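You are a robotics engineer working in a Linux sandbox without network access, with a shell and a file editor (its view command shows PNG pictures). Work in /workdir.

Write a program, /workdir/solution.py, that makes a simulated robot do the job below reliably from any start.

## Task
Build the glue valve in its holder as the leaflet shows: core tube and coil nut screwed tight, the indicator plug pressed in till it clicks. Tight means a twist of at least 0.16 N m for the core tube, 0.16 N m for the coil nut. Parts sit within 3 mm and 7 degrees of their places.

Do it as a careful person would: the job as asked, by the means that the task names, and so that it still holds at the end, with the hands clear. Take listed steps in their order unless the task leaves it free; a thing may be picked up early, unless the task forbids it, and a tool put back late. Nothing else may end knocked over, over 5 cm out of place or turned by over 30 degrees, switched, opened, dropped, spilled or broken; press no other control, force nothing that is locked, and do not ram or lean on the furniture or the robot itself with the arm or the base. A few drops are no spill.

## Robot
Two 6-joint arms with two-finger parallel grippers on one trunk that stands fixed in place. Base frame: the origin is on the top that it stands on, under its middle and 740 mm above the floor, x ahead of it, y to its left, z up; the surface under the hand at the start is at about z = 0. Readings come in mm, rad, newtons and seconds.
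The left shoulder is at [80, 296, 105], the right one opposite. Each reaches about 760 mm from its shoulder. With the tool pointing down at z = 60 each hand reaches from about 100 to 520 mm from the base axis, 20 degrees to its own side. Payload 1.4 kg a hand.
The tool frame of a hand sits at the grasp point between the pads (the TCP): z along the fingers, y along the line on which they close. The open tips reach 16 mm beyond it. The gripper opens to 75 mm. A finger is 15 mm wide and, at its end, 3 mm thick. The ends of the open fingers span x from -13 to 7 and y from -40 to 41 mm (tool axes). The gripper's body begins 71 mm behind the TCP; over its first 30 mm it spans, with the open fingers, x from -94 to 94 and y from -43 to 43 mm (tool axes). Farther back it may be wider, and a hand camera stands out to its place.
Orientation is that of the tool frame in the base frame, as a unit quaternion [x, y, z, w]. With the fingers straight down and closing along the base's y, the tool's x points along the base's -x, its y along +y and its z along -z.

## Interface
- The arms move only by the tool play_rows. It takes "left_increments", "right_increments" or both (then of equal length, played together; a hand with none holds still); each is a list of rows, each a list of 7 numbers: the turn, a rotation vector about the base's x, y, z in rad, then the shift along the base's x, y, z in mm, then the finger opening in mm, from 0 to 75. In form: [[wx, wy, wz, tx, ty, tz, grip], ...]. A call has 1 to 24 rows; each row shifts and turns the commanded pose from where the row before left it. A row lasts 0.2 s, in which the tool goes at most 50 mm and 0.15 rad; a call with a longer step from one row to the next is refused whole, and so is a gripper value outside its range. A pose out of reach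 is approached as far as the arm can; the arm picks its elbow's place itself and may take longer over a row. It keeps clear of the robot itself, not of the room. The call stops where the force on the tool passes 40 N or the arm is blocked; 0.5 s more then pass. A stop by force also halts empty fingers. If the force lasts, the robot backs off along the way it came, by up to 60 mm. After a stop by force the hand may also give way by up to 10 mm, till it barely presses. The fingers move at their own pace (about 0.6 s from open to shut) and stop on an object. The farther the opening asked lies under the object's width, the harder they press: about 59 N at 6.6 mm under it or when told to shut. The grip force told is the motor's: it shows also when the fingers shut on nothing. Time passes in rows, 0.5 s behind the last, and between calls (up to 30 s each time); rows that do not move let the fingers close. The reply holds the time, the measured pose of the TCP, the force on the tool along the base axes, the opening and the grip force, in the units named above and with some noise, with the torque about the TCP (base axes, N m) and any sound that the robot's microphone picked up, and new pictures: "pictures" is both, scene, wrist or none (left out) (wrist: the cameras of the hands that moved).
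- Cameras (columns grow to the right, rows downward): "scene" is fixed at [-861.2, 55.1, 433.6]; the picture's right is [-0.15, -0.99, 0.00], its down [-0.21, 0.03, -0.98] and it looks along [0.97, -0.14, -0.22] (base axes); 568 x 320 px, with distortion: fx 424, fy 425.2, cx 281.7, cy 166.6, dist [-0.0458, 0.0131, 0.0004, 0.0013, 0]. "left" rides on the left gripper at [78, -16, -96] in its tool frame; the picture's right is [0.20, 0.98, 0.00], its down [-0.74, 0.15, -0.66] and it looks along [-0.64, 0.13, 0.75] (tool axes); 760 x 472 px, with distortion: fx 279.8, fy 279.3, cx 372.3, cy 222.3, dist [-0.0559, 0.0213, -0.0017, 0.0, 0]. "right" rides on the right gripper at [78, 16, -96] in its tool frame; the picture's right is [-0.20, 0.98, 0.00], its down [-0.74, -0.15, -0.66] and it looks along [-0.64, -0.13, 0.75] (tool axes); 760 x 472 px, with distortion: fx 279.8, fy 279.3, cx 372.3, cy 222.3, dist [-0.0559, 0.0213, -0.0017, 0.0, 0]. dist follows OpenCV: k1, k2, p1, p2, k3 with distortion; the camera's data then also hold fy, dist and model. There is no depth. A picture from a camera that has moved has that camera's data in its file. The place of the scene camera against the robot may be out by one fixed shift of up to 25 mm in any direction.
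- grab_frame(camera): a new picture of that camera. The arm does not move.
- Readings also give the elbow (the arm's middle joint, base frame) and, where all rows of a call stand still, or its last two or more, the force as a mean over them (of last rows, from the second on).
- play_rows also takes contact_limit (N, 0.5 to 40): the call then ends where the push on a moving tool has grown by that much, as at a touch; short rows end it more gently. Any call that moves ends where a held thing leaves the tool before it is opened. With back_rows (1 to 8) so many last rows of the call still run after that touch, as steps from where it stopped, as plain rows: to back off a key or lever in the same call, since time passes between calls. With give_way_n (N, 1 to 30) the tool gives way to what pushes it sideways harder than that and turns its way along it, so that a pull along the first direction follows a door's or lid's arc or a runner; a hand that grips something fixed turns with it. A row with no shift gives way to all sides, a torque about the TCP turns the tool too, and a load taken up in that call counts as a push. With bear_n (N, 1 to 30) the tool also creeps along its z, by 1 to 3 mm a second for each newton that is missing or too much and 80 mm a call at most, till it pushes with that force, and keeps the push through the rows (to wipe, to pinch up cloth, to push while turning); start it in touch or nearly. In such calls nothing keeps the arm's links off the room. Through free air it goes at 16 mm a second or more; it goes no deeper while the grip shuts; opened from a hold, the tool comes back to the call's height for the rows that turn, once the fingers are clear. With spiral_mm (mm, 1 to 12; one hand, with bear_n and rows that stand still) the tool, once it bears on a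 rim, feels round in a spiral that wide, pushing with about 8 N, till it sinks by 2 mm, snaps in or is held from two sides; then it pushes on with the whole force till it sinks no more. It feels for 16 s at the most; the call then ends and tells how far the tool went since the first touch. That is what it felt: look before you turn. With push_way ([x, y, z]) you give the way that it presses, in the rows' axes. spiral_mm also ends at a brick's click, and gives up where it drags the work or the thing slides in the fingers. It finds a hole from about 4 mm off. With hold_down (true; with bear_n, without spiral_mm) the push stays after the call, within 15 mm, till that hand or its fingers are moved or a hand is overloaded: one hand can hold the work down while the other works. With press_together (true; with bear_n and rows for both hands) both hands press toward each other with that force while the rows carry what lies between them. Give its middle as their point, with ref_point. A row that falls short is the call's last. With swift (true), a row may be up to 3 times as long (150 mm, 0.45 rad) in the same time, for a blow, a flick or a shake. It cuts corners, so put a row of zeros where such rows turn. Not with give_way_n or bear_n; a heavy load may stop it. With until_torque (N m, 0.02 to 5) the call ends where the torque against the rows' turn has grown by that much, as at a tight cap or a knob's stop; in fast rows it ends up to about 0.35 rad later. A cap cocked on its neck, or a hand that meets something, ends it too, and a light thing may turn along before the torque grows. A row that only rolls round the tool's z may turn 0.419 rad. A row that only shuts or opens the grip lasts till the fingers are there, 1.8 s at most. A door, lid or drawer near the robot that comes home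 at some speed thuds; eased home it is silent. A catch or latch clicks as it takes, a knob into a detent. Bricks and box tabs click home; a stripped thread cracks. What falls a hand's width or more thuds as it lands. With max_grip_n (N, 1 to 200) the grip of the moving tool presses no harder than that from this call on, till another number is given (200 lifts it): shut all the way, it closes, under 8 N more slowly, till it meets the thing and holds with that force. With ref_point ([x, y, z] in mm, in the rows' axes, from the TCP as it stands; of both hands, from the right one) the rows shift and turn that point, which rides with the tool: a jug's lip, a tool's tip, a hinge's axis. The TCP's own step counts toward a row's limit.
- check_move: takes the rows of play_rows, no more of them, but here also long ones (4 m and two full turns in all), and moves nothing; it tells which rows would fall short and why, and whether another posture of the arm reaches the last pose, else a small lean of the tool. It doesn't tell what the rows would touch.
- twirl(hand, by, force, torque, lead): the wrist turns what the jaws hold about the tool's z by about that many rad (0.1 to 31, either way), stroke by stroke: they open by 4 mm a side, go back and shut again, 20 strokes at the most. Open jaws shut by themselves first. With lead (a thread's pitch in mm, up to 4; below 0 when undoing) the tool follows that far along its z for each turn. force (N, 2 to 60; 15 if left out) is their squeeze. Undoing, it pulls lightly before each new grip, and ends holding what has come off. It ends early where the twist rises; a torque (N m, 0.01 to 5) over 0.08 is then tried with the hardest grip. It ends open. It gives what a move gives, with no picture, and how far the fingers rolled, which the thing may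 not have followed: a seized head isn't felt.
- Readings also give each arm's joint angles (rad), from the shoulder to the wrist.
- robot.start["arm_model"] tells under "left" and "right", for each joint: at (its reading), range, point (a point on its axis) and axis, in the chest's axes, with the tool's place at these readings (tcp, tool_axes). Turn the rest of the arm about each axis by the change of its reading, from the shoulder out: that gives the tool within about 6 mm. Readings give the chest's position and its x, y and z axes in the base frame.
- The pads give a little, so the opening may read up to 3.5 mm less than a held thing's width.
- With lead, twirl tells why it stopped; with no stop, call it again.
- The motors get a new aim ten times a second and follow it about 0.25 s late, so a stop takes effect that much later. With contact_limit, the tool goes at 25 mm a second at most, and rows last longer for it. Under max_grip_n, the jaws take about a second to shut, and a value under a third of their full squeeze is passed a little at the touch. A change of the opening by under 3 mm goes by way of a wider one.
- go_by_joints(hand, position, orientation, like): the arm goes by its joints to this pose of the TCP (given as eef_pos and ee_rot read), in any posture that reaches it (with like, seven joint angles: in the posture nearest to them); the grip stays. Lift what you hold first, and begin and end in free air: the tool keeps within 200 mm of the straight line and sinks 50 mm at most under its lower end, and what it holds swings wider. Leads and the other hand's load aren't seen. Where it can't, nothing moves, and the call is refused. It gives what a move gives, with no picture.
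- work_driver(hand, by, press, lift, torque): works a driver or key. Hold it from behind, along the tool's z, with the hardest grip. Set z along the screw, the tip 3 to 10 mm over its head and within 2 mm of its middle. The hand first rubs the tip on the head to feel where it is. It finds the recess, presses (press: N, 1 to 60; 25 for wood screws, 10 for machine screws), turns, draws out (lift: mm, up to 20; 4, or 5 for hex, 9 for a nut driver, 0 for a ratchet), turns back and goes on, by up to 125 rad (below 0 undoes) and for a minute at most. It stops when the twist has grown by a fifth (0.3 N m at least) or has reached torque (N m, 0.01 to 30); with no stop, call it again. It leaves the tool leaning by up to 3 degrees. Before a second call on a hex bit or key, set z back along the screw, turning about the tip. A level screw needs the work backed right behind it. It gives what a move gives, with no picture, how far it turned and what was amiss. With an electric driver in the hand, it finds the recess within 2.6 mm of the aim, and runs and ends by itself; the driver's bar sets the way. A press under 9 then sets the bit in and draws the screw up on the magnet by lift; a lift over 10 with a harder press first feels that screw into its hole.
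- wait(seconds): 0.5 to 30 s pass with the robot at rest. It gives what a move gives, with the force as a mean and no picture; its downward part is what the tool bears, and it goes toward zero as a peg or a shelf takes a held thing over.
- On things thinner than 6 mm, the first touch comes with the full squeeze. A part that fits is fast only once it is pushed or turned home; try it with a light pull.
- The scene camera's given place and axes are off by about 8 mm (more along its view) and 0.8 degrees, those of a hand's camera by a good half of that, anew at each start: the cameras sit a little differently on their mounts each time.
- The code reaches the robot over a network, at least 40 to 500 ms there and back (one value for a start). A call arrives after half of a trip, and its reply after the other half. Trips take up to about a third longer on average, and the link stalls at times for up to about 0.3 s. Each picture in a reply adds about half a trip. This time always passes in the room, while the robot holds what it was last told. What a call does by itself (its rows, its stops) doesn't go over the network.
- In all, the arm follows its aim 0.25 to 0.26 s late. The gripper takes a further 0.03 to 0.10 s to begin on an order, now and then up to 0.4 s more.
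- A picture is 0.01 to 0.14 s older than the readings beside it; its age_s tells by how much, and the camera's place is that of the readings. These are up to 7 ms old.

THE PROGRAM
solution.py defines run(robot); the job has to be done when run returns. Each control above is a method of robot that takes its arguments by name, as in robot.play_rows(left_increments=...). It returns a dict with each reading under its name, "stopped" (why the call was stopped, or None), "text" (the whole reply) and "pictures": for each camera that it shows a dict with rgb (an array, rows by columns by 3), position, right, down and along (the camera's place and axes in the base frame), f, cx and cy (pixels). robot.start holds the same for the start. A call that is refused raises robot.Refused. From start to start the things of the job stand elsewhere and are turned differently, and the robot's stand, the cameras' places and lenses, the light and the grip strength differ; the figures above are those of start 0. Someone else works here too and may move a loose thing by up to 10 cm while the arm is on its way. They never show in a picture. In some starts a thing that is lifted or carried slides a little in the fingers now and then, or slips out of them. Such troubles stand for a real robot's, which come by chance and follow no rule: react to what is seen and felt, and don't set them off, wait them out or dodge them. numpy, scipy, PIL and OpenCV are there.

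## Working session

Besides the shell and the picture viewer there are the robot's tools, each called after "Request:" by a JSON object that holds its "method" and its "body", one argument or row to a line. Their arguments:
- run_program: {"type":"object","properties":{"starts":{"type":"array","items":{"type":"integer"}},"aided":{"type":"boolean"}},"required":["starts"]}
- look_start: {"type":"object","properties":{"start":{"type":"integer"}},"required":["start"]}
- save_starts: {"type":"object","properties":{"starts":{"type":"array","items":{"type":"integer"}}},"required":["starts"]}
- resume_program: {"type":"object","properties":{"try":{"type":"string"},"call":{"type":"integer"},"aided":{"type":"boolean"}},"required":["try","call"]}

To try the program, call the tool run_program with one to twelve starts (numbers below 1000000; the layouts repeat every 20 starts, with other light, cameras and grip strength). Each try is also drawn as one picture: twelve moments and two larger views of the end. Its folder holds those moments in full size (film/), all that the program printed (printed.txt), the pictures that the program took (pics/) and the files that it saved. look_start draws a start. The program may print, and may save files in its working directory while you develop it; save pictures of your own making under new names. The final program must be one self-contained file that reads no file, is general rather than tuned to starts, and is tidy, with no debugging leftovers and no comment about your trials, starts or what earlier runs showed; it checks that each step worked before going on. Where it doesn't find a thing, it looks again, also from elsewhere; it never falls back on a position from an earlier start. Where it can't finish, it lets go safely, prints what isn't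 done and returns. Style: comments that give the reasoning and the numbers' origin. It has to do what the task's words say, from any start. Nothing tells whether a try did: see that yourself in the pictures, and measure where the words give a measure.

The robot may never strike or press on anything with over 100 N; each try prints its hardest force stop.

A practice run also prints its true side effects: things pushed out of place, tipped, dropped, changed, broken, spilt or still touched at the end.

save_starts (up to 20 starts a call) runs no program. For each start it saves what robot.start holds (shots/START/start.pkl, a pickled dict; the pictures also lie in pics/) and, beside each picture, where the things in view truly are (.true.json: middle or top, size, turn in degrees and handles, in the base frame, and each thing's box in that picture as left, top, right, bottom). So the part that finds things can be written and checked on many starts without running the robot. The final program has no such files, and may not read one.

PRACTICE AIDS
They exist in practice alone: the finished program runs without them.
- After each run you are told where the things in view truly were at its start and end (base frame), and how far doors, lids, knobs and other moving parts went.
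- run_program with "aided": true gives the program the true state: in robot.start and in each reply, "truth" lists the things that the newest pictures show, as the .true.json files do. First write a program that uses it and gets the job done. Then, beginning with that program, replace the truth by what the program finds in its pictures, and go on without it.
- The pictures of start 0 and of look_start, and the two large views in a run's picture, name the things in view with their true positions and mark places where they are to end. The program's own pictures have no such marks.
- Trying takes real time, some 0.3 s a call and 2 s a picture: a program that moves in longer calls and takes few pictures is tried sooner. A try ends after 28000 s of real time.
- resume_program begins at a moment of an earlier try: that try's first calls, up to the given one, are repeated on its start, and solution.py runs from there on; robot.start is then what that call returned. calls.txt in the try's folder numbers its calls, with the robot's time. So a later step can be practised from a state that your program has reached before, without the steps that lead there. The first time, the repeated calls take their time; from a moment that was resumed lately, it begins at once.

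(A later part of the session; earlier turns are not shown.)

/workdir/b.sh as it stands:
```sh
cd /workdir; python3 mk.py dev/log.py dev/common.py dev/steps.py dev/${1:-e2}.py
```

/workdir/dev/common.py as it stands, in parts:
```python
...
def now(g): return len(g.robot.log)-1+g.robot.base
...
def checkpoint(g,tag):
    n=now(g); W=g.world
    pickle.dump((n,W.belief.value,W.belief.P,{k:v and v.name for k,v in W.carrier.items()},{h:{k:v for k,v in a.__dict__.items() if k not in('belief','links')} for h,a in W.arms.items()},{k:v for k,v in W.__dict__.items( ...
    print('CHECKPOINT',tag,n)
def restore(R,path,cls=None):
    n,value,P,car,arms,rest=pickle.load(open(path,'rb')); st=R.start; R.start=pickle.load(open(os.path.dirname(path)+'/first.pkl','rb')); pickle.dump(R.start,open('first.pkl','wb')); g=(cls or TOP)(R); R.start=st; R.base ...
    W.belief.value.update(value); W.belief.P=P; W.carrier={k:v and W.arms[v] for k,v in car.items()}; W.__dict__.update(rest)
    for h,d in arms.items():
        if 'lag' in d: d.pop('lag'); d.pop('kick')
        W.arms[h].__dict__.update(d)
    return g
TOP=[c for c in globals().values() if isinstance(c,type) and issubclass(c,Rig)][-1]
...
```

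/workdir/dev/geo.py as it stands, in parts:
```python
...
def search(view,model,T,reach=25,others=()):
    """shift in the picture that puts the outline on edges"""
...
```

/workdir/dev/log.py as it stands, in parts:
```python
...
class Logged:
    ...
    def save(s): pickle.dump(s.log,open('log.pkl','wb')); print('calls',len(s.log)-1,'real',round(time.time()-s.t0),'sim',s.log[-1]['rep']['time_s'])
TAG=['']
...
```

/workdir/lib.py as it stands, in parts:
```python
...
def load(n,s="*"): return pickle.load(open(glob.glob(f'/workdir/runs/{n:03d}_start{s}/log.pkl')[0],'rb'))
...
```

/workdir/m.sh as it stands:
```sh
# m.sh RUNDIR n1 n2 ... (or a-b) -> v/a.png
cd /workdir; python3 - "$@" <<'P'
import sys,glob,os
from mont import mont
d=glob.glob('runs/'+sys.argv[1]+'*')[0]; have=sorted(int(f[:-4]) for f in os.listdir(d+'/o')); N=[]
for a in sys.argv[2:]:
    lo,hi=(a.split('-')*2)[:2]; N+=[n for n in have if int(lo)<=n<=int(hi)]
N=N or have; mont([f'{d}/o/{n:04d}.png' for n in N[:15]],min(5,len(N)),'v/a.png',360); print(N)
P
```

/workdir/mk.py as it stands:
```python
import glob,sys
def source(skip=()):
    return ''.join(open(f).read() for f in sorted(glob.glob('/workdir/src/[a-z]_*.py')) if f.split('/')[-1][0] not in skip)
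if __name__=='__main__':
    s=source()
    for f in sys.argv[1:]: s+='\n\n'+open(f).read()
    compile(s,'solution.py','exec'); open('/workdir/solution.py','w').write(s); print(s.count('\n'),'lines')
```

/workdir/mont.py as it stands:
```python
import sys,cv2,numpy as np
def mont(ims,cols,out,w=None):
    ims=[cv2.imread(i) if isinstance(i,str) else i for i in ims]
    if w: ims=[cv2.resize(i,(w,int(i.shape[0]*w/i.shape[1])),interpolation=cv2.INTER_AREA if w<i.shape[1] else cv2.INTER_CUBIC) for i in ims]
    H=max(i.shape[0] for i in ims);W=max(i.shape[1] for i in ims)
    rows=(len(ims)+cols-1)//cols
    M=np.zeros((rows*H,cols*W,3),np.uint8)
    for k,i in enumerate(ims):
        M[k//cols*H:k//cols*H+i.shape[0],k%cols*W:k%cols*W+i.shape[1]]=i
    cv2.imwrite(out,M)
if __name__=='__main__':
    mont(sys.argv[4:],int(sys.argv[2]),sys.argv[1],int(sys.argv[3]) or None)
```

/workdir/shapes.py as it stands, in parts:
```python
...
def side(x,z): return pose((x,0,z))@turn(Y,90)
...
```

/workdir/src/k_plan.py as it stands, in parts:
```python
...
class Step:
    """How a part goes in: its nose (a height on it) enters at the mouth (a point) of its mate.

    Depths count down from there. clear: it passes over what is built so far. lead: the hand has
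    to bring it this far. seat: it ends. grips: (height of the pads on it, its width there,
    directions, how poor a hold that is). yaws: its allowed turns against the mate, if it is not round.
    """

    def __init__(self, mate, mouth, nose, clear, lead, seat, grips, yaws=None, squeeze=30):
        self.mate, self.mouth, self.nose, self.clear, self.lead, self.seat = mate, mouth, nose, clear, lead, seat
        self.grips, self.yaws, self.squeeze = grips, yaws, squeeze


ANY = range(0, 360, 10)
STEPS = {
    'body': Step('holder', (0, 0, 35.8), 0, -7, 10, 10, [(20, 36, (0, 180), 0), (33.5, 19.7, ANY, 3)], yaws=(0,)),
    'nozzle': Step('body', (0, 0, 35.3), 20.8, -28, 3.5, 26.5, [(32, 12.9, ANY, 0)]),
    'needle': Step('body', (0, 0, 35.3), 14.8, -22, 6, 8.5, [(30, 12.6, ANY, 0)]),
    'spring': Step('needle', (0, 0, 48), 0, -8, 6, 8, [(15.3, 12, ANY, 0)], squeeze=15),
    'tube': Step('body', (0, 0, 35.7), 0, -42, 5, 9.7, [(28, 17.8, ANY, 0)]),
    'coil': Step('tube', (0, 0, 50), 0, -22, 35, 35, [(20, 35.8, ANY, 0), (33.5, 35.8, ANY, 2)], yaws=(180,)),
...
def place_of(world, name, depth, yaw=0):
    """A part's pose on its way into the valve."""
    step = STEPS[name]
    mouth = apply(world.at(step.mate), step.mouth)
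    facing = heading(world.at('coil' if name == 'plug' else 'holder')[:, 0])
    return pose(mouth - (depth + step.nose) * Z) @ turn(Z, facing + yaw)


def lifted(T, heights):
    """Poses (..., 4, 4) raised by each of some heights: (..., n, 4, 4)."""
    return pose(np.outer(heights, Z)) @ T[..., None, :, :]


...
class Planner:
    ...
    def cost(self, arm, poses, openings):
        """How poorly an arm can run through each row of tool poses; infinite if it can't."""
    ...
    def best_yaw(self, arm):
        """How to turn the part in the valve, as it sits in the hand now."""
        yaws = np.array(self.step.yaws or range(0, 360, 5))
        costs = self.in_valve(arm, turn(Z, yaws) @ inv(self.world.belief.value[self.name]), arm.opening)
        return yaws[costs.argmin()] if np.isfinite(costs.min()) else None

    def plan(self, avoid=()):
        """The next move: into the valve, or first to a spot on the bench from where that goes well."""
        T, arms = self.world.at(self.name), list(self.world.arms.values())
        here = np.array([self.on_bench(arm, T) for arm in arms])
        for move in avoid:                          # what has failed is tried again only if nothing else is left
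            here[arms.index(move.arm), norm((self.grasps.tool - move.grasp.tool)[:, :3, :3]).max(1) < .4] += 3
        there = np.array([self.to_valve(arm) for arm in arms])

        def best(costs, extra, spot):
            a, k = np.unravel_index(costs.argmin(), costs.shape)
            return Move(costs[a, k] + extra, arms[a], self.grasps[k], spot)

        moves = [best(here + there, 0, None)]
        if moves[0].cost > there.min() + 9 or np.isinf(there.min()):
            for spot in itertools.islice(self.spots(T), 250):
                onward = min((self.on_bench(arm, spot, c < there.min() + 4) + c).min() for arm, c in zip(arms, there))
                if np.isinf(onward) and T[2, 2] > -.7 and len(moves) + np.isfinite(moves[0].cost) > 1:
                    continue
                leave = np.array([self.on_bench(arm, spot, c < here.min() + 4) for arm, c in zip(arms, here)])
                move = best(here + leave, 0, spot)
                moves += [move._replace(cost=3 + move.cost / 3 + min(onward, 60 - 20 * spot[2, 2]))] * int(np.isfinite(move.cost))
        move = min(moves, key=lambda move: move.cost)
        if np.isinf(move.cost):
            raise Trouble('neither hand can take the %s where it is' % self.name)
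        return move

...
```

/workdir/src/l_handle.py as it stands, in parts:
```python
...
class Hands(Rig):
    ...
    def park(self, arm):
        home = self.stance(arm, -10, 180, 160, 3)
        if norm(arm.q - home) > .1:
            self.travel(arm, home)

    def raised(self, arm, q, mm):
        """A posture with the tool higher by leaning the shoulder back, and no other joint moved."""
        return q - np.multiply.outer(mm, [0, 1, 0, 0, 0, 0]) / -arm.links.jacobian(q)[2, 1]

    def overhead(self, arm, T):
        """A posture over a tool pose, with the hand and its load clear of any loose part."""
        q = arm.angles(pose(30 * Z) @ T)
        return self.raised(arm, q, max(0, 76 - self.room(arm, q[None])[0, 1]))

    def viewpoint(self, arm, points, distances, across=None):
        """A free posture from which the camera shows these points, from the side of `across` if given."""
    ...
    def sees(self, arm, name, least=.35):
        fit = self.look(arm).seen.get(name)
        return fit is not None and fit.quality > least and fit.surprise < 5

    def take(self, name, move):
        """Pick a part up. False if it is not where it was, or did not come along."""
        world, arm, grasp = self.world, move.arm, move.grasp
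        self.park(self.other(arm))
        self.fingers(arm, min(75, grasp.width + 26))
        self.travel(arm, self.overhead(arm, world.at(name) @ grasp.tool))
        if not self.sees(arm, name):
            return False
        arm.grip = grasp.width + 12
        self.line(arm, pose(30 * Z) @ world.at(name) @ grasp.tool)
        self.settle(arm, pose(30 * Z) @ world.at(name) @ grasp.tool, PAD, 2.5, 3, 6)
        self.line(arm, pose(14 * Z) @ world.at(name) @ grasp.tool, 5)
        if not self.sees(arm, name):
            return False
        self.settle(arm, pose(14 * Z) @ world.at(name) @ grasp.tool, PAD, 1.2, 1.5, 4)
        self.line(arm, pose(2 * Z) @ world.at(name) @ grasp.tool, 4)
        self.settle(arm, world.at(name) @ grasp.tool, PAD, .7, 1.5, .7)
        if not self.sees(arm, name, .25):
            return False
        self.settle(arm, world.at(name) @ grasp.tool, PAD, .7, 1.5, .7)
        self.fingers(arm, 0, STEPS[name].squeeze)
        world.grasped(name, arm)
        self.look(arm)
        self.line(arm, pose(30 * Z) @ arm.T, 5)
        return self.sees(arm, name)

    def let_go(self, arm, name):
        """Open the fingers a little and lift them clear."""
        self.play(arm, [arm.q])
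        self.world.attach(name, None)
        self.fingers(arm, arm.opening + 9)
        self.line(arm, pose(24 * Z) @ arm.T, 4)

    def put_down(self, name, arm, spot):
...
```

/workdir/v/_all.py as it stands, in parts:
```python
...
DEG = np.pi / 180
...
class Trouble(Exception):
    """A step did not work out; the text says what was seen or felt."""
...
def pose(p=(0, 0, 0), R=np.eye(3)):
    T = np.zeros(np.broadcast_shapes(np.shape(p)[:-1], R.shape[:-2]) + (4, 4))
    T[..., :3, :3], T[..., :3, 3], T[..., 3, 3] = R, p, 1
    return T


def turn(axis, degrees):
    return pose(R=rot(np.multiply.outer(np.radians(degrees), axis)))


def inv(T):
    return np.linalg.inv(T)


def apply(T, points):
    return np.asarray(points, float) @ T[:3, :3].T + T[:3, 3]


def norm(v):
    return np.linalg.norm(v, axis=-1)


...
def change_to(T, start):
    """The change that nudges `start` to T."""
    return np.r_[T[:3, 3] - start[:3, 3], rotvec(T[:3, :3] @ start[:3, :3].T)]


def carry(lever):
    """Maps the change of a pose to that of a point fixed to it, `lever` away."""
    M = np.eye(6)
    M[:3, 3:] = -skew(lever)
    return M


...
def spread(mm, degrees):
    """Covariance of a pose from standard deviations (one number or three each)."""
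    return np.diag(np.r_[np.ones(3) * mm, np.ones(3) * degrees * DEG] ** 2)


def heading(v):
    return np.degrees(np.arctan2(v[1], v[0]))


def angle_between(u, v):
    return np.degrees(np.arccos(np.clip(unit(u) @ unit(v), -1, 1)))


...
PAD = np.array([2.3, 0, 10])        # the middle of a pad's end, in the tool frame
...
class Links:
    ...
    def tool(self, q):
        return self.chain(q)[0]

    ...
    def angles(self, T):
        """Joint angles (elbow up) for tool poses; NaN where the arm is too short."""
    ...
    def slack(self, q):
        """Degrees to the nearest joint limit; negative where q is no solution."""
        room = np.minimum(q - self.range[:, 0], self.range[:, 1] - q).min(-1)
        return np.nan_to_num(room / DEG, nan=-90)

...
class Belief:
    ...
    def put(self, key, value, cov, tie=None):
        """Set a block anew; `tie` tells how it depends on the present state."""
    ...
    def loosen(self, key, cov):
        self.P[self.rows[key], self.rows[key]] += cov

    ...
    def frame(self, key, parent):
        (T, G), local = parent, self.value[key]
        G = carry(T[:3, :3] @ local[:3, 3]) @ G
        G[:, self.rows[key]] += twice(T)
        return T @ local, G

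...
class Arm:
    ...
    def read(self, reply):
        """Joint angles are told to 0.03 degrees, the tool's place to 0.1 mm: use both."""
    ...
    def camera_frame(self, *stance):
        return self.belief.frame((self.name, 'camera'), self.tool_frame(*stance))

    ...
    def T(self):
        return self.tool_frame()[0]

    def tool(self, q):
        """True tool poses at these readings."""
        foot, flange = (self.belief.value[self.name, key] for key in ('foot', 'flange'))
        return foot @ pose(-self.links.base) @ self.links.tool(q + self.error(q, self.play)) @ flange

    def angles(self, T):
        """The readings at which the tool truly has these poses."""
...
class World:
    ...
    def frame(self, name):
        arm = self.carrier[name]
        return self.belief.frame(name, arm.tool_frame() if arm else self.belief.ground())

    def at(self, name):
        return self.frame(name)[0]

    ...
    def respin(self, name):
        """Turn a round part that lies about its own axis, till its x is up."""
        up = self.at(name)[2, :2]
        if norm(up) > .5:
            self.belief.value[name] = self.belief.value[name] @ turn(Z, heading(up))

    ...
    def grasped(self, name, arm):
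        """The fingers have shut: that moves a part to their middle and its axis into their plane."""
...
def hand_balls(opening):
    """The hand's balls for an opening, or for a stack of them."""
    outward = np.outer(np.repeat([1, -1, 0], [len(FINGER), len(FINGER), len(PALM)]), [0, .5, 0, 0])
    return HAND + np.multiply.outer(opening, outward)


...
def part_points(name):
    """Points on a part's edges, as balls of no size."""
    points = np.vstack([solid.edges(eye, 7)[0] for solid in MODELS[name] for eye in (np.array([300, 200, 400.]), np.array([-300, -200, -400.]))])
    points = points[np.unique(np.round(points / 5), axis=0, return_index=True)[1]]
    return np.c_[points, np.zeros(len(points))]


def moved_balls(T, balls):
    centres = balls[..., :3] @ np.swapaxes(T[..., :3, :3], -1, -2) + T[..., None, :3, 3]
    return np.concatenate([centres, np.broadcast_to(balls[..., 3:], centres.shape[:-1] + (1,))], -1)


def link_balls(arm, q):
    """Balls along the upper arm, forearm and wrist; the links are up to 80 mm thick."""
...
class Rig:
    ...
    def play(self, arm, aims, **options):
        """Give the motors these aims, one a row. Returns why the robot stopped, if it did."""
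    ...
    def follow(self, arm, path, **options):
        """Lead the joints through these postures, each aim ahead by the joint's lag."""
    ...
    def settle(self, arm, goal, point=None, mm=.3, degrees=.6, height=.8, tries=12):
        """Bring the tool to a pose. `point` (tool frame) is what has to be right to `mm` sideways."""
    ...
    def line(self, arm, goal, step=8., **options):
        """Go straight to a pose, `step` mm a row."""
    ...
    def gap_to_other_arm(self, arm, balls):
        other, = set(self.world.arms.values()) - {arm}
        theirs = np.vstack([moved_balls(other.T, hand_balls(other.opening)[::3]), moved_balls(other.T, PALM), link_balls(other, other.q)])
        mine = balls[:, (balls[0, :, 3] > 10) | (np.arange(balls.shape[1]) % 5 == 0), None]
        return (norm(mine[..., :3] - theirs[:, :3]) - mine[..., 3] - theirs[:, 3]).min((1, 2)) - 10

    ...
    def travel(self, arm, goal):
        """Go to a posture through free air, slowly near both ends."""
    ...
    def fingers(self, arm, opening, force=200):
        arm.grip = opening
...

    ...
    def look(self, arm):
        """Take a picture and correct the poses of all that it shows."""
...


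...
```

```bash
cd /workdir
python3 - <<'E'
import re
p='src/k_plan.py'; s=open(p).read()
s=s.replace('''    Depths count down from there. clear: it passes over what is built so far. lead: the hand has
    to bring it this far. seat: it ends. grips: (height of the pads on it, its width there,
    directions, how poor a hold that is). yaws: its allowed turns against the mate, if it is not round.
    """

    def __init__(self, mate, mouth, nose, clear, lead, seat, grips, yaws=None, squeeze=30):
        self.mate, self.mouth, self.nose, self.clear, self.lead, self.seat = mate, mouth, nose, clear, lead, seat
        self.grips, self.yaws, self.squeeze = grips, yaws, squeeze
''','''    Depths count down from there. clear: it passes over what is built so far. gates: it has to be
    lined up. lead: the hand has to bring it this far. seat: it ends. grips: (height of the pads on
    it, its width there, directions, how poor a hold that is). yaws: its allowed turns against the
    mate, if it is not round.
    """

    def __init__(self, mate, mouth, nose, clear, lead, seat, grips, yaws=None, squeeze=30, gates=(0,)):
        self.mate, self.mouth, self.nose, self.clear, self.lead, self.seat = mate, mouth, nose, clear, lead, seat
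        self.grips, self.yaws, self.squeeze, self.gates = grips, yaws, squeeze, gates
''')
s=s.replace("0, -42, 5, 9.7, [(28, 17.8, ANY, 0)]),","0, -42, 6.5, 9.7, [(28, 17.8, ANY, 0)], gates=(-24, 0)),")
s=s.replace('''    def plan(self, avoid=()):''','''    def strokes(self):
        """The arm, and tool poses in the part's frame, that turn it farthest clockwise in one go.

        With the hand upright the wrist's roll does that; far from the shoulder the hand has to lean.
        """
        height, width = self.step.grips[0][:2]
        place, options = place_of(self.world, self.name, self.step.seat), []
        for arm, lean in itertools.product(self.world.arms.values(), np.arange(-45, 46, 7.5)):
            tools = pose(height * Z) @ turn(Z, range(720, 0, -6)) @ turn(Y, 180 - lean) @ pose(-PAD)
            fine = np.tile(self.cost(arm, lifted(place @ tools[:60], (0, 10)), width + 14) < 6, 2)
            smooth = abs(np.diff(arm.angles(place @ tools), axis=0)).max(1) < .25
            runs = np.split(np.arange(120), np.flatnonzero(~(fine[:-1] & fine[1:] & smooth)) + 1)
            run = max(runs, key=len)
            options.append((len(run) - abs(lean) / 4, arm, tools[run]))
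        _, arm, tools = max(options, key=lambda option: option[0] - 99 * (len(option[2]) < 8))
        if len(tools) < 8:
            raise Trouble('neither hand has room to turn the %s' % self.name)
        return arm, tools

    def plan(self, avoid=()):''')
open(p,'w').write(s)
E
cat > src/m_build.py <<'E'


# ---------------------------------------------------------------- putting parts into the valve

# Where a part is tried in turn (mm): a miss is mostly the picture's, and under a millimetre.
TRIES = [(0, 0, 0), (0, 0, 0), *apply(pose(), [(.8, 0, 0), (-.8, 0, 0), (0, .8, 0), (0, -.8, 0)]),
         (1.1, 1.1, 0), (-1.1, -1.1, 0), (1.1, -1.1, 0), (-1.1, 1.1, 0)]


class Builder(Hands):
    def depth(self, name):
        return place_of(self.world, name, 0)[2, 3] - self.world.at(name)[2, 3]

    def yaw(self, name):
        return heading(self.world.at(name)[:, 0]) - heading(place_of(self.world, name, 0)[:, 0])

    def goal(self, name, depth, yaw):
        """The tool's pose that has the held part at this depth."""
        return place_of(self.world, name, depth, yaw) @ inv(self.world.belief.value[name])

    def witnesses(self, arm, name):
        """The arms whose cameras see a held part and its mate; the free one goes to look from the side."""
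        world, step, other = self.world, STEPS[name], self.other(arm)
        points = np.vstack([apply(world.at(thing), part_points(thing)[:, :3]) for thing in (name, step.mate)])
        points = points[norm(points - apply(world.at(step.mate), step.mouth)) < 45]
        view = self.viewpoint(other, points, (170, 200, 240, 290), points.mean(0) - arm.camera_frame()[0][:3, 3])
        if view is None:
            return [arm]
        self.travel(other, view)
        self.look(other)
        return [arm, other]

    def hover(self, arm, name, place, eyes):
        """Hold the part so that 3 mm of the shoulder's swing alone bring the tool to place()."""
        nose = apply(self.world.belief.value[name], STEPS[name].nose * Z)
        over = lambda: arm.tool(self.raised(arm, arm.angles(place()), 3.))
        if arm.T[2, 3] - over()[2, 3] > 9:
            self.settle(arm, pose((arm.T[2, 3] - place()[2, 3]) * Z) @ place(), nose, 1, 1.5, 3)
            self.line(arm, pose(3 * Z) @ over(), 4)
        for _ in range(3):
            self.settle(arm, over(), nose, .35, 1, 1.2)
            for eye in eyes:
                self.look(eye)
            if self.settle(arm, over(), nose, .5, 1.3, 1.5, tries=0):
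                break

    def sink(self, arm, mm):
        """Lower (or raise) the tool with the shoulder alone: the other joints stick, so it does not stray."""
        self.follow(arm, self.raised(arm, arm.q, -np.linspace(0, mm, int(abs(mm)) + 2)[1:]))

    def insert(self, name, arm):
        """Carry the held part over the valve and lead it in. False if it would not go."""
        step, yaw = STEPS[name], Planner(self.world, name).best_yaw(arm)
        if yaw is None:
            return False
        self.travel(arm, arm.angles(self.goal(name, step.clear - 3, yaw)))
        self.look(arm)
        eyes = self.witnesses(arm, name)
        for gate in step.gates:
            for aside in TRIES:
                self.hover(arm, name, lambda: pose(aside) @ self.goal(name, gate, yaw), eyes)
                # Aimed 8 mm deep, a part that meets the rim presses with a few newtons.
                self.sink(arm, gate + 8 - self.depth(name))
                self.look(arm)
                if self.depth(name) > gate + 2.5:
                    break
                self.sink(arm, gate - 4 - self.depth(name))
            else:
                self.line(arm, self.goal(name, step.clear - 3, yaw), 3)
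                return False
        if self.depth(name) < step.lead - 1:
            self.line(arm, self.goal(name, step.lead + 1, yaw), 3)
            self.look(arm)
        return True

    def rest_in_valve(self, name, depth):
        """Expect a part that was let go at this depth, and look whether it is there."""
        world, step = self.world, STEPS[name]
        T, (mate, G) = place_of(world, name, depth, self.yaw(name)), world.frame(step.mate)
        wobble = 2 if name in ('needle', 'spring') else .7
        world.belief.put(name, T, spread((.4, .4, 1.5), (wobble, wobble, 3)), carry(T[:3, 3] - mate[:3, 3]) @ G)

    def twist(self, arm, name):
        """The torque against a clockwise turn about a part's axis, with the joints' friction in it."""
        lever = (arm.T[:3, 3] - self.world.at(name)[:3, 3]) / 1000
        return (self.reply[arm.name + '_moment'] + np.cross(lever, self.reply[arm.name + '_force']))[2]

    def screw(self, name):
        """Turn a part down its thread, stroke by stroke, till it is tight."""
        world, width = self.world, STEPS[name].grips[0][1]
        arm, tools = Planner(world, name).strokes()
        poses = lambda up: pose(up * Z) @ place_of(world, name, self.depth(name)) @ tools

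        def stroke():
            twists = []
            for some in np.array_split(poses(-1)[1:], len(tools) // 5):
                self.follow(arm, arm.angles(some))
                twists.append(self.twist(arm, name))
                yield twists[-1]

        self.park(self.other(arm))
        self.fingers(arm, width + 20)
        self.reach(arm, name, lambda: poses(0)[0])
        idle = list(stroke())
        print('idle', np.round(idle, 2))
        for k in range(40):
            self.fingers(arm, width + 20)
            self.follow(arm, arm.angles(poses(1)[::-1]))
            self.settle(arm, poses(0)[0], PAD, .8, 1.5, 1.5)
            self.fingers(arm, 0)
            more = np.array([twist - free for twist, free in zip(stroke(), idle)])
            print('stroke', k, np.round(more, 2), arm.opening)
            world.belief.loosen(name, spread((0, 0, .6), 0))
            self.look(arm)
            if (more > .15).sum() > 2:
                break
        self.play(arm, [arm.q])
        self.fingers(arm, width + 20)
        self.line(arm, pose(30 * Z) @ arm.T, 4)
E
python3 - <<'E'
p='/workdir/src/l_handle.py'; s=open(p).read()
a=s.index("    def take(self, name, move):"); b=s.index("    def let_go(")
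s=s[:a]+'''    def reach(self, arm, name, goal):
        """Bring the open fingers down round a part, to the pose goal(). False if it is not seen there."""
        self.travel(arm, self.overhead(arm, goal()))
        if not self.sees(arm, name):
            return False
        self.line(arm, pose(30 * Z) @ goal())
        self.settle(arm, pose(30 * Z) @ goal(), PAD, 2.5, 3, 6)
        self.line(arm, pose(14 * Z) @ goal(), 5)
        if not self.sees(arm, name):
            return False
        self.settle(arm, pose(14 * Z) @ goal(), PAD, 1.2, 1.5, 4)
        self.line(arm, pose(2 * Z) @ goal(), 4)
        self.settle(arm, goal(), PAD, .7, 1.5, .7)
        if not self.sees(arm, name, .25):
            return False
        self.settle(arm, goal(), PAD, .7, 1.5, .7)
        return True

    def take(self, name, move):
        """Pick a part up. False if it is not where it was, or did not come along."""
        world, arm, grasp = self.world, move.arm, move.grasp
        self.park(self.other(arm))
        self.fingers(arm, grasp.width + 14)
        if not self.reach(arm, name, lambda: world.at(name) @ grasp.tool):
            return False
        self.fingers(arm, 0, STEPS[name].squeeze)
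        world.grasped(name, arm)
        self.look(arm)
        self.line(arm, pose(30 * Z) @ arm.T, 5)
        return self.sees(arm, name)

'''+s[b:]
s=s.replace("self.fingers(arm, grasp.width + 14)","self.fingers(arm, grasp.width + 12)")
open(p,'w').write(s)
E
cat > dev/steps.py <<'E'
def fetch(g,name):
    W=g.world; TAG[0]=name
    for k in range(3):
        if not STEPS[name].yaws: W.respin(name)
        m=Planner(W,name).plan(); G=m.grasp.tool; print('plan',name,round(m.cost,1),m.arm.name,'lean',np.copysign(angle_between(G[:3,2],-Z),-G[2,0]).round(),None if m.spot is None else m.spot[:3,3])
        ok=g.take(name,m); print('   took',ok,'opening',m.arm.opening)
        if not ok: raise Trouble('not taken')
        if m.spot is None: return m.arm
        g.put_down(name,m.arm,m.spot)
def state(g,arm,name,text=''):
    W=g.world; T=W.at(name); d=(T[:3,3]-place_of(W,name,0)[:3,3]); h=arm.name
    print(now(g),text,'xy',d[:2],f'depth {-d[2]:.1f} tilt {angle_between(T[:3,2],Z):.1f} yaw {heading(T[:,0]):.0f} roll {arm.q[5]/DEG:.0f} lag',((arm.aim-arm.q)/DEG).round(1),g.reply[h+'_force'],g.reply[h+'_moment'])
def left(g,arm,name,d=None):
    g.let_go(arm,name); g.rest_in_valve(name,STEPS[name].seat if d is None else d); g.look(arm)
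E
cat > dev/e2.py <<'E'
def run(robot):
    R=Logged(robot)
    try:
        g=restore(R,'/workdir/runs/022_start1/ck_hard.pkl'); W=g.world; name=TAG[0]='tube'; arm=W.arms['right']
        g.fingers(arm,40); g.line(arm,pose(45*Z)@arm.T,4); g.screw('tube'); checkpoint(g,'tube')
        arm=fetch(g,'coil'); print(g.insert('coil',arm)); state(g,arm,'coil'); left(g,arm,'coil'); checkpoint(g,'coil')
        arm=fetch(g,'nut'); checkpoint(g,'nuthold'); print(g.insert('nut',arm)); state(g,arm,'nut'); checkpoint(g,'nutin')
        for k in range(4): g.sink(arm,4); state(g,arm,'nut')
        g.look(arm); g.look(g.other(arm))
    except Exception: traceback.print_exc()
    R.save()
E
./b.sh
```

```text
1589 lines
```

Request:
{"method": "resume_program", "body": {
  "try": "022_start1",
  "call": 426,
  "aided": true
}}

```text
start 1: the program ran to its end; ended at 1961 s after 687 calls; force stops 0; side effects: none; picture: runs/023_start1/film.png
truly, at the start (base frame, mm): valve body middle [300.0, -29.0, 18.0], turned -7.0 degrees; brass nozzle middle [322.0, -193.0, 17.0], turned -150.0 degrees; armature needle middle [388.0, 204.0, 6.0], turned -157.0 degrees; return spring middle [444.0, -7.0, 33.0], turned -88.0 degrees; round coil middle [396.0, -423.0, 18.0], turned -64.0 degrees; core tube middle [267.0, 41.0, 33.0], turned 31.0 degrees; coil nut middle [270.0, -185.0, 8.0], turned -136.0 degrees; indicator plug middle [446.0, -51.0, 39.0], turned -88.0 degrees; leaflet middle [613.0, -111.0, 133.0], turned -93.0 degrees; shim carton middle [680.0, 250.0, 26.0], turned -90.0 degrees; valve parts block middle [443.0, 15.0, 15.0], turned -88.0 degrees
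truly, at the end (base frame, mm): valve body middle [375.0, -177.0, 44.0], turned -90.0 degrees; round coil middle [279.0, -174.0, 16.0], turned -74.0 degrees; core tube middle [375.0, -170.0, 85.0], turned -16.0 degrees; coil nut middle [222.0, -193.0, 8.0], turned 139.0 degrees; indicator plug middle [446.0, -51.0, 39.0], turned -88.0 degrees; valve parts block middle [443.0, 15.0, 15.0], turned -88.0 degrees; leaflet middle [613.0, -111.0, 133.0], turned -93.0 degrees
l hover coil hol=0.66/0.8 tub=0.45/0.6 coi=0.53/1.5 | xy [ 2.   -6.85] depth -26.4 sd [0.29 0.42 0.31] z 127.8 tilt 4.5 | true [367, -159, 146] foot 126 tilt 4 yaw -90
1050 r insert coil hol=0.72/2.1 coi=0.56/0.9 tub=0.49/2.0 | xy [  5.35 -15.77] depth -18.7 sd [0.31 0.76 0.41] z 120.2 tilt 2.3 | true [359, -162, 138] foot 119 tilt 2 yaw -91
1077 r hover coil hol=0.77/0.9 coi=0.56/0.8 tub=0.58/0.4 | xy [ 2.52 -8.72] depth -25.1 sd [0.25 0.48 0.55] z 126.6 tilt 4.1 | true [365, -160, 145] foot 125 tilt 4 yaw -90
1078 l hover coil hol=0.66/0.5 tub=0.45/0.3 coi=0.52/1.9 | xy [ 2.73 -8.85] depth -25.2 sd [0.27 0.48 0.32] z 126.6 tilt 4.1 | true [365, -160, 145] foot 124 tilt 4 yaw -90
1091 r hover coil hol=0.77/0.9 coi=0.57/0.8 tub=0.52/0.5 | xy [ 0.87 -9.12] depth -26.4 sd [0.22 0.5  0.44] z 127.9 tilt 4.2 | true [364, -158, 146] foot 126 tilt 4 yaw -90
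1092 l hover coil hol=0.68/0.5 tub=0.45/0.5 coi=0.53/1.8 | xy [ 1.18 -9.27] depth -26.4 sd [0.26 0.51 0.31] z 127.8 tilt 4.2 | true [364, -158, 146] foot 126 tilt 4 yaw -90
1105 r hover coil hol=0.77/1.4 coi=0.55/1.1 tub=0.52/0.7 | xy [  0.12 -10.24] depth -26.3 sd [0.22 0.54 0.44] z 127.8 tilt 4.2 | true [363, -157, 146] foot 126 tilt 4 yaw -90
1106 l hover coil hol=0.68/0.4 tub=0.47/0.4 coi=0.54/1.7 | xy [  0.24 -10.35] depth -26.3 sd [0.24 0.54 0.3 ] z 127.8 tilt 4.2 | true [363, -157, 146] foot 126 tilt 4 yaw -90
1109 r insert coil hol=0.71/1.9 coi=0.56/1.0 tub=0.37/1.0 | xy [  2.57 -19.25] depth -20.2 sd [0.22 0.91 0.4 ] z 121.7 tilt 2.0 | true [355, -159, 140] foot 121 tilt 2 yaw -90
False
1111  xy [-12.86  -7.63] depth -49.3 tilt 3.0 yaw 89 roll 89 lag [ 1.   6.5 -2.6 -0.6  0.6  0.8] [-3.4, -1.0, -4.0] [0.03, -0.04, 0.04]
Traceback (most recent call last):
  File "solution.py", line 1584, in run
    arm=fetch(g,'coil'); print(g.insert('coil',arm)); state(g,arm,'coil'); left(g,arm,'coil'); checkpoint(g,'coil')
                                                                           ~~~~^^^^^^^^^^^^^^
  File "solution.py", line 1576, in left
    g.let_go(arm,name); g.rest_in_valve(name,STEPS[name].seat if d is None else d); g.look(arm)
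    ~~~~~~~~^^^^^^^^^^
  File "solution.py", line 1336, in let_go
    self.line(arm, pose(24 * Z) @ arm.T, 4)
    ~~~~~~~~~^^^^^^^^^^^^^^^^^^^^^^^^^^^^^^
  File "solution.py", line 995, in line
    raise Trouble('a straight move leaves the reach of the %s arm' % arm.name)
<run_path>.Trouble: a straight move leaves the reach of the right arm
calls 687 real 1089 sim 1960.8
```

```bash
cd /workdir; head -48 runs/023_start1/printed.txt | cut -c1-190; ./m.sh 023 440-560
```

```text
431 r reach tube hol=0.57/0.9 tub=0.52/1.6 bod=0.42/0.6 | xy [-0.08 -0.17] depth 10.2 sd [0.11 0.13 0.28] z 50.7 tilt 0.1 | true [375, -170, 85] foot 52 tilt 0 yaw 6
435 r reach tube hol=0.56/0.9 tub=0.47/1.3 bod=0.40/0.9 | xy [-0.1  -0.18] depth 10.3 sd [0.1  0.12 0.24] z 50.7 tilt 0.1 | true [375, -170, 85] foot 52 tilt 0 yaw 6
441 r reach tube hol=0.55/1.5 tub=0.49/0.9 bod=0.37/1.1 | xy [-0.1 -0.2] depth 10.3 sd [0.1  0.12 0.21] z 50.7 tilt 0.2 | true [375, -170, 85] foot 52 tilt 0 yaw 6
idle [ 0.05  0.06  0.05 -0.01  0.02 -0.    0.04  0.05]
   ! 32 play_rows stopped in row 6 (right hand): the held thing left the tool; the commanded pose is now the measured one |  None
stroke 0 [ 0.3   0.21 -0.1   0.06  0.04  0.05 -0.01  0.01] 0.0
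464 r screw tube hol=0.60/1.5 bod=0.34/1.6 tub=0.08/0.2 | xy [-0.1 -0.2] depth 10.3 sd [0.1  0.12 0.64] z 50.7 tilt 0.2 | true [370, -167, 87] foot 53 tilt 7 yaw -14
stroke 1 [0.25 0.29 0.23 0.29 0.28 0.31 0.26 0.22] 17.0
480 r screw tube hol=0.64/1.7 bod=0.53/0.6 tub=0.39/1.9 | xy [-0.1  -0.21] depth 9.2 sd [0.1  0.12 0.35] z 51.7 tilt 0.1 | true [374, -170, 85] foot 52 tilt 1 yaw -17
CHECKPOINT tube 483
plan coil 3.9 right lean -7.0 None
486 r reach coil coi=0.60/1.8 |  z -0.2 tilt 0.3 | true [396, -423, 18] foot 0 tilt 0 yaw -64
490 r reach coil coi=0.57/0.8 |  z -0.2 tilt 0.3 | true [396, -423, 18] foot 0 tilt 0 yaw -64
500 r reach coil coi=0.54/1.5 |  z -0.2 tilt 0.3 | true [396, -423, 18] foot 0 tilt 0 yaw -64
514 r take coil coi=0.54/1.3 |  z -0.2 tilt 0.2 | true [395, -424, 18] foot 0 tilt 0 yaw -65
516 r take coil coi=0.55/0.6 |  z 26.0 tilt 0.2 | true [396, -425, 44] foot 26 tilt 0 yaw -64
   took True opening 35.3
518 r insert coil hol=0.73/1.1 coi=0.57/0.7 tub=0.53/1.3 | xy [ 7.53 -8.02] depth -20.0 sd [0.41 0.48 0.75] z 121.7 tilt 2.0 | true [367, -164, 140] foot 121 tilt 2 yaw -90
   ! 93 play_rows None |  None
520 l witnesses coil hol=0.61/1.5 coi=0.56/2.1 tub=0.47/0.8 | xy [ 6.99 -8.54] depth -20.3 sd [0.43 0.49 0.38] z 122.0 tilt 2.2 | true [367, -164, 139] foot 120 tilt 2 yaw -90
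   ! 95 play_rows None |  None
   ! 96 play_rows None |  None
   ! 97 play_rows None |  None
   ! 98 play_rows None |  None
   ! 99 play_rows None |  None
   ! 100 play_rows None |  None
   ! 101 play_rows None |  None
   ! 102 play_rows None |  None
   ! 103 play_rows None |  None
   ! 104 play_rows None |  None
   ! 105 play_rows None |  None
   ! 106 play_rows None |  None
   ! 107 play_rows None |  None
   ! 108 play_rows None |  None
   ! 109 play_rows None |  None
   ! 110 play_rows None |  None
   ! 111 play_rows None |  None
   ! 112 play_rows None |  None
   ! 113 play_rows None |  None
   ! 114 play_rows None |  None
   ! 115 play_rows None |  None
   ! 116 play_rows None |  None
   ! 117 play_rows None |  None
   ! 118 play_rows None |  None
   ! 119 play_rows None |  None
546 r hover coil hol=0.69/0.5 coi=0.56/0.7 tub=0.23/0.4 | xy [  1.51 -11.  ] depth -16.7 sd [0.25 0.58 0.59] z 118.5 tilt 1.7 | true [364, -159, 136] foot 117 tilt 1 yaw -90
547 l hover coil hol=0.65/1.1 coi=0.56/1.6 tub=0.21/0.4 | xy [  1.56 -11.01] depth -16.9 sd [0.26 0.58 0.42] z 118.6 tilt 1.7 | true [364, -159, 136] foot 117 tilt 1 yaw -90
   ! 122 play_rows None |  None
[441, 464, 480, 486, 490, 500, 514, 516, 518, 520, 546, 547, 560]
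```

View /workdir/v/a.png

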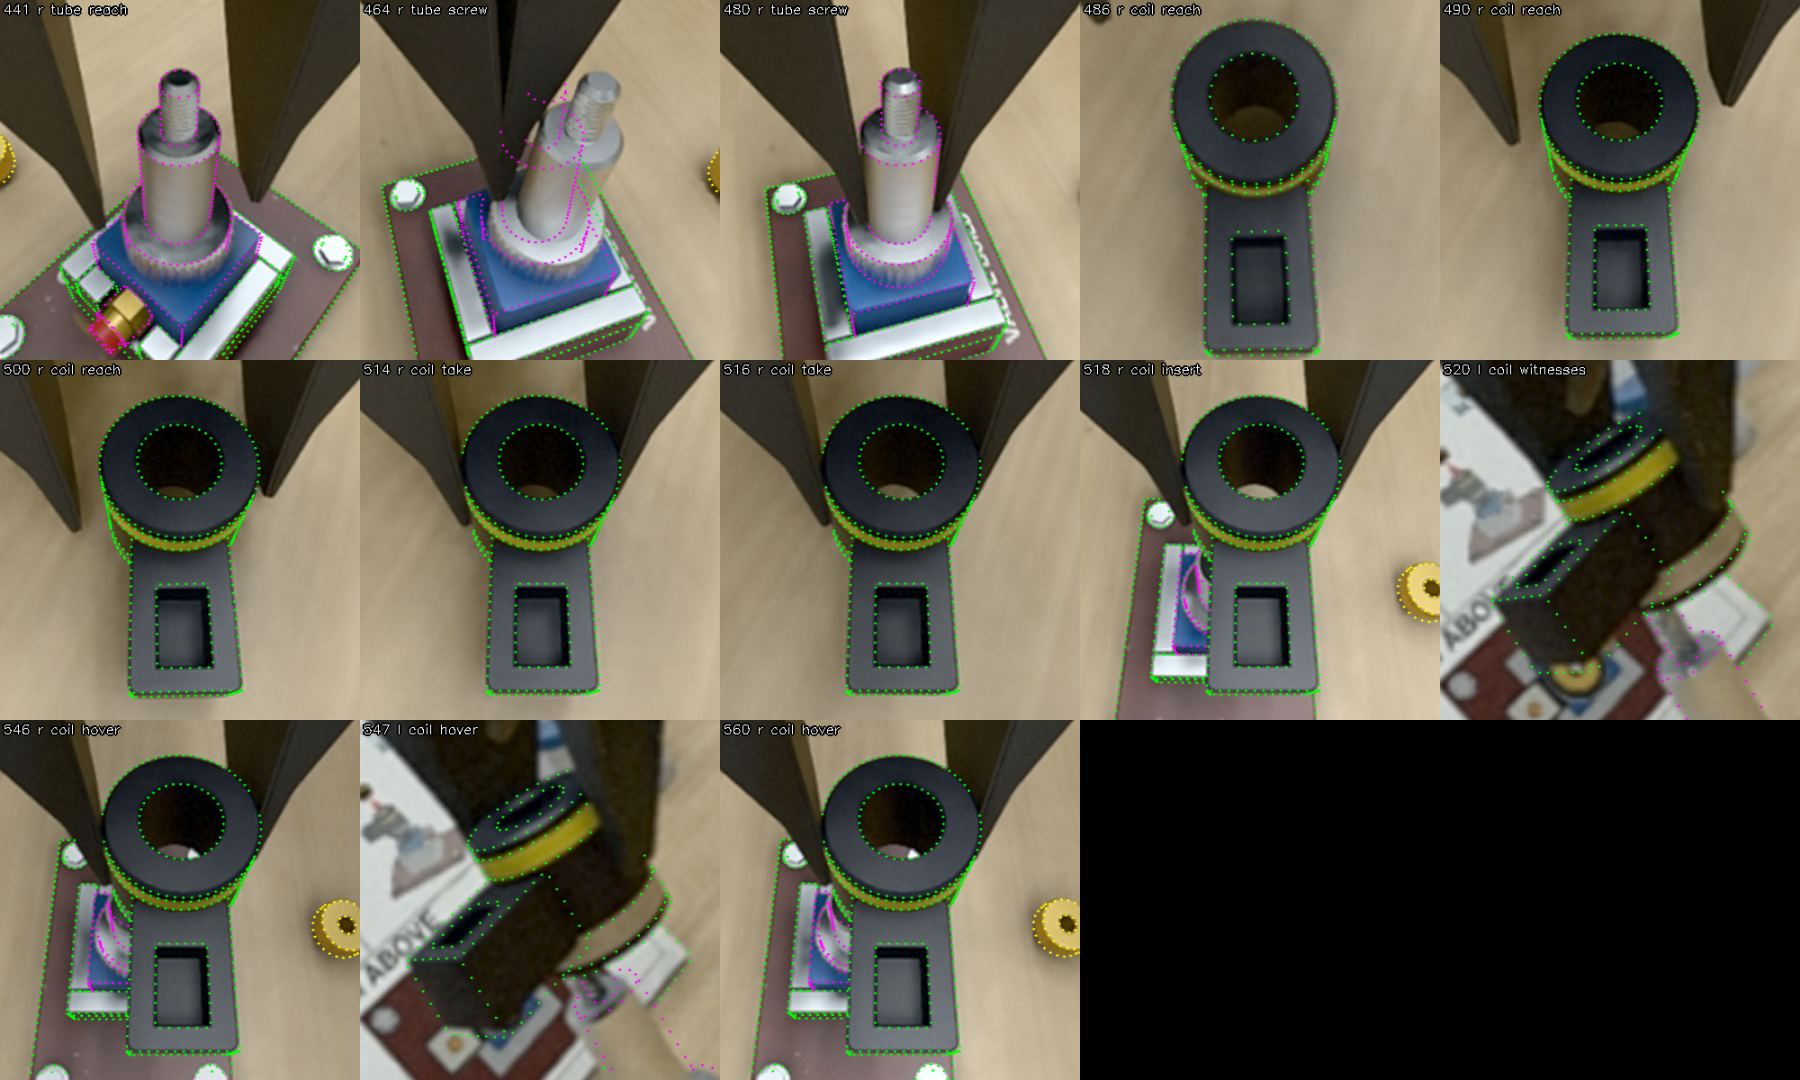

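```bash
cd /workdir; cat > w2.py <<'E'
from lib import *
L=load(23,1)
for i in (91,92,93,95,96):
    e=L[i]; print(i,e['call'],{k:np.shape(v) for k,v in e['args'].items()},e['rep']['text'][-420:] if 0 else [l for l in e['rep']['text'].split('\n') if 'short' in l or 'row' in l])
    if 'play' in e: p=e['play']; print(p[0],'q',p[1]/DEG,'aim0',p[2]/DEG,'\n last aim',p[3][-1]/DEG,'q1',p[4]/DEG,p[6])
print(L[96]['rep']['text'])
print(L[91]['play'][3]/DEG)
E
python3 w2.py
```

```text
91 play_rows {'right_increments': (16, 7)} []
right q [-26.34  42.03  65.5   82.26  -2.71  26.71] aim0 [-26.28  39.64  64.73  83.3   -2.69  27.1 ] 
 last aim [10.39 15.98 83.57 84.5  -9.04 89.84] q1 [ 9.64 15.19 83.7  84.62 -7.9  87.78] follow
92 play_rows {'right_increments': (1, 7), 'pictures': ()} []
right q [ 9.64 15.19 83.7  84.62 -7.9  87.78] aim0 [10.39 15.98 83.57 84.5  -9.04 89.84] 
 last aim [10.39 15.98 83.57 84.5  -9.04 89.84] q1 [ 9.64 15.2  83.71 84.61 -7.9  87.78] picture
93 play_rows {'left_increments': (23, 7)} ['left hand out of reach, approached as far as the arm can: row 20 (row 20: the arm would meet the other arm; short by 5.0 mm and 0.017 rad)']
left q [ 10.19 -12.62 106.62  83.49  -0.58  -2.92] aim0 [ 10.51 -12.74 106.8   83.3   -0.73  -2.73] 
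 last aim [-76.34  33.96  59.96  53.6  -47.05  -4.53] q1 [-75.15  26.86  63.61  57.94 -44.2    1.38] follow
95 play_rows {'right_increments': (3, 7)} ['right hand out of reach, approached as far as the arm can: row 1 (row 1: the arm would meet the other arm; short by 12.0 mm and 0.07 rad)']
right q [ 9.68 15.24 83.84 84.59 -8.   87.78] aim0 [10.39 15.98 83.57 84.5  -9.04 89.84] 
 last aim [10.27 15.24 83.84 82.55 -8.63 89.04] q1 [ 9.68 15.26 83.85 84.59 -8.   87.78] pulse
96 play_rows {'right_increments': (3, 7)} ['right hand out of reach, approached as far as the arm can: row 1 (row 1: the arm would meet the other arm; short by 11.0 mm and 0.035 rad)']
right q [ 9.68 15.26 83.85 84.59 -8.   87.78] aim0 [10.27 15.24 83.84 82.55 -8.63 89.04] 
 last aim [10.26 15.26 83.85 82.55 -8.66 89.02] q1 [ 9.7  15.26 83.85 84.59 -8.01 87.78] pulse
time_s: 1008.0
left_eef_pos: [288.3, -104.2, 212.5]
left_ee_rot: [0.469, 0.764, 0.138, 0.422]
left_force: [-0.8, 4.2, -1.7]
left_moment: [0.03, 0.05, -0.04]
left_opening: 20.4
left_grasp_force: 0.1
left_joint angles: [1.312, 0.469, 0.0, 1.108, 1.007, 2.349, -0.021]
left_elbow: [96.0, 165.0, 340.0]
right_eef_pos: [368.3, -179.8, 148.1]
right_ee_rot: [0.631, 0.772, 0.022, -0.073]
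right_force: [-0.9, -0.5, -1.5]
right_moment: [-0.03, -0.01, 0.05]
right_opening: 35.3
right_grasp_force: 27.4
right_joint angles: [0.169, 0.265, 0.0, 1.463, 1.477, 1.431, 1.532]
right_elbow: [148.1, -285.0, 360.0]
right hand out of reach, approached as far as the arm can: row 1 (row 1: the arm would meet the other arm; short by 11.0 mm and 0.035 rad)
right joints allow a turn about the tool's z of: [0.349, 0.0]
chest position: [-0.1, -0.2, 105.1]
chest axes: [[1.0, 0.0, 0.0], [0.0, 1.0, 0.0], [0.0, 0.0, 1.0]]
[[-26.34  42.03  65.5   82.26  -2.71  26.71]
 [-25.23  39.56  66.73  82.29  -3.63  28.79]
 [-23.94  38.34  67.34  82.35  -3.83  31.01]
 [-21.87  36.38  68.32  83.18  -4.14  34.55]
 [-18.56  33.24  69.88  83.32  -4.65  40.23]
 [-14.32  29.23  71.89  83.49  -5.29  47.49]
 [-10.07  25.22  73.89  83.66  -5.93  54.76]
 [ -5.83  21.21  75.9   83.84  -6.58  62.03]
 [ -1.59  17.21  77.91  84.01  -7.22  69.3 ]
 [  2.65  13.2   79.91  84.18  -7.86  76.57]
 [  6.9    9.2   81.92  84.36  -8.51  83.84]
 [ 10.39   5.91  83.57  84.5   -9.04  89.84]
 [ 10.39   9.03  83.57  84.5   -9.04  89.84]
 [ 10.39  14.42  83.57  84.5   -9.04  89.84]
 [ 10.39  15.98  83.57  84.5   -9.04  89.84]
 [ 10.39  15.98  83.57  84.5   -9.04  89.84]]
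```

```bash
cd /workdir; cat > dev/e3.py <<'E'
import re
def run(robot):
    R=Logged(robot); S=[]
    try:
        g=TOP(R); W=g.world; rng=np.random.default_rng(0); r,l=W.arms['right'],W.arms['left']
        for k in range(8):
            a,b=(r,l) if k%2 else (l,r); g.park(b)
            while True:
                T=pose(rng.uniform((300,-100,90),(400,100,150)))@turn(Z,rng.uniform(-180,180))@turn(Y,180-rng.uniform(-40,40)); q=a.angles(T)
                if a.links.slack(q)>5: break
            g.fingers(a,rng.choice([15,35])); g.fingers(b,rng.choice([20,75])); g.travel(a,q); n=0
            while n<30:
                T2=pose(T[:3,3]+rng.uniform((-120,-120,0),(120,120,200)))@turn(Z,rng.uniform(-180,180))@turn(Y,180-rng.uniform(-70,70))@turn(Z,rng.uniform(-180,180)); q2=b.angles(T2)
                if b.links.slack(q2)<5: continue
                path=np.linspace(b.aim,q2,400); balls=np.concatenate([moved_balls(b.tool(path),hand_balls(b.opening)),link_balls(b,path)[:,2:]],1); gap=g.gap_to_other_arm(b,balls)
                if gap.min()>0: continue
                idx=[np.argmax(gap<x) for x in np.linspace(100,0,21)]; 
                if idx[0]<10 or len(set(idx))<15: continue
                idx=[0,idx[0]//3,2*idx[0]//3]+idx; P=b.links.tool(path[idx]); rows=[[*map(float,np.roll(change_to(y,x),3)),float(b.grip)] for x,y in zip(P,P[1:])]; n+=1
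                t=robot.check_move(**{b.name+'_increments':rows})['text']; m=re.search(r'row (\d+): ([^;]*);',t)
                if n==1 and k==0: print(t[:600])
                if m: j=int(m.group(1)); S.append((a.name,a.aim,a.opening,path[idx[j-1]],path[idx[j]],b.opening,m.group(2),gap[idx[j-1]],gap[idx[j]]))
                else: S.append((a.name,a.aim,a.opening,path[idx[-1]],None,b.opening,'free',gap[idx[-1]],0))
            print(k,sorted(int(s[7]) for s in S[-30:] if 'other' in s[6]),{s[6] for s in S[-30:]}); g.park(a)
    except Exception: traceback.print_exc()
    pickle.dump(S,open('S.pkl','wb'))
E
./b.sh e3
```

```text
1604 lines
```

Request:
{"method": "run_program", "body": {
  "starts": [1],
  "aided": true
}}

```text
start 1: the program ran to its end; ended at 205 s after 275 calls; force stops 0; side effects: none; picture: runs/024_start1/film.png
truly, at the start (base frame, mm): valve body middle [300.0, -29.0, 18.0], turned -7.0 degrees; brass nozzle middle [322.0, -193.0, 17.0], turned -150.0 degrees; armature needle middle [388.0, 204.0, 6.0], turned -157.0 degrees; return spring middle [444.0, -7.0, 33.0], turned -88.0 degrees; round coil middle [396.0, -423.0, 18.0], turned -64.0 degrees; core tube middle [267.0, 41.0, 33.0], turned 31.0 degrees; coil nut middle [270.0, -185.0, 8.0], turned -136.0 degrees; indicator plug middle [446.0, -51.0, 39.0], turned -88.0 degrees; leaflet middle [613.0, -111.0, 133.0], turned -93.0 degrees; shim carton middle [680.0, 250.0, 26.0], turned -90.0 degrees; valve parts block middle [443.0, 15.0, 15.0], turned -88.0 degrees
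truly, at the end (base frame, mm): valve body middle [300.0, -29.0, 18.0], turned -7.0 degrees; brass nozzle middle [322.0, -193.0, 17.0], turned -150.0 degrees; armature needle middle [388.0, 204.0, 6.0], turned -157.0 degrees; return spring middle [444.0, -7.0, 33.0], turned -88.0 degrees; round coil middle [396.0, -423.0, 18.0], turned -64.0 degrees; core tube middle [267.0, 41.0, 33.0], turned 31.0 degrees; coil nut middle [270.0, -185.0, 8.0], turned -136.0 degrees; indicator plug middle [446.0, -51.0, 39.0], turned -88.0 degrees; valve parts block middle [443.0, 15.0, 15.0], turned -88.0 degrees; leaflet middle [613.0, -111.0, 133.0], turned -93.0 degrees
right hand would fall short: row 13, 14, 15, 16, 17, 18, 19, 20, 21, 22, 23 (row 13: the arm would meet the other arm; short by 4.0 mm and 0.017 rad; no clear posture reaches the last pose from here; it does with the tool turned by [0.035, -0.262, 0.035] rad about the base axes)
0 [4, 9, 9, 9, 14, 14, 19, 24, 29, 29, 34, 34, 44, 49, 49, 53, 54, 59] {'free', 'the arm would meet the other arm'}
1 [4, 14, 14, 14, 18, 19, 44] {'free', 'the arm would meet the other arm'}
2 [4, 4, 9, 9, 14, 19, 19, 19, 19, 24, 24, 24, 24, 29, 29, 29, 34, 39, 39, 44, 49] {'free', 'the arm would meet the other arm'}
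3 [4, 14, 24, 24, 29, 34] {'free', 'the arm would meet the other arm'}
4 [9, 9, 9, 14, 14, 19, 19, 19, 19, 19, 24, 29, 34, 44, 44, 44, 49, 54, 59, 64] {'free', 'the arm would meet the other arm'}
5 [4, 9, 9, 9, 14, 14, 19, 19, 23, 24, 24, 34, 38, 39, 44, 44, 49, 54, 59, 64] {'free', 'the arm would meet the other arm'}
6 [4, 9, 9, 14, 19, 23, 28, 29, 29, 44] {'free', 'the arm would meet the other arm'}
7 [4, 4, 9, 9, 19, 24, 24, 24, 33, 33, 39, 39, 44, 44, 44, 44, 49, 49, 49, 49, 54, 59, 63, 68] {'free', 'the arm would meet the other arm'}
```

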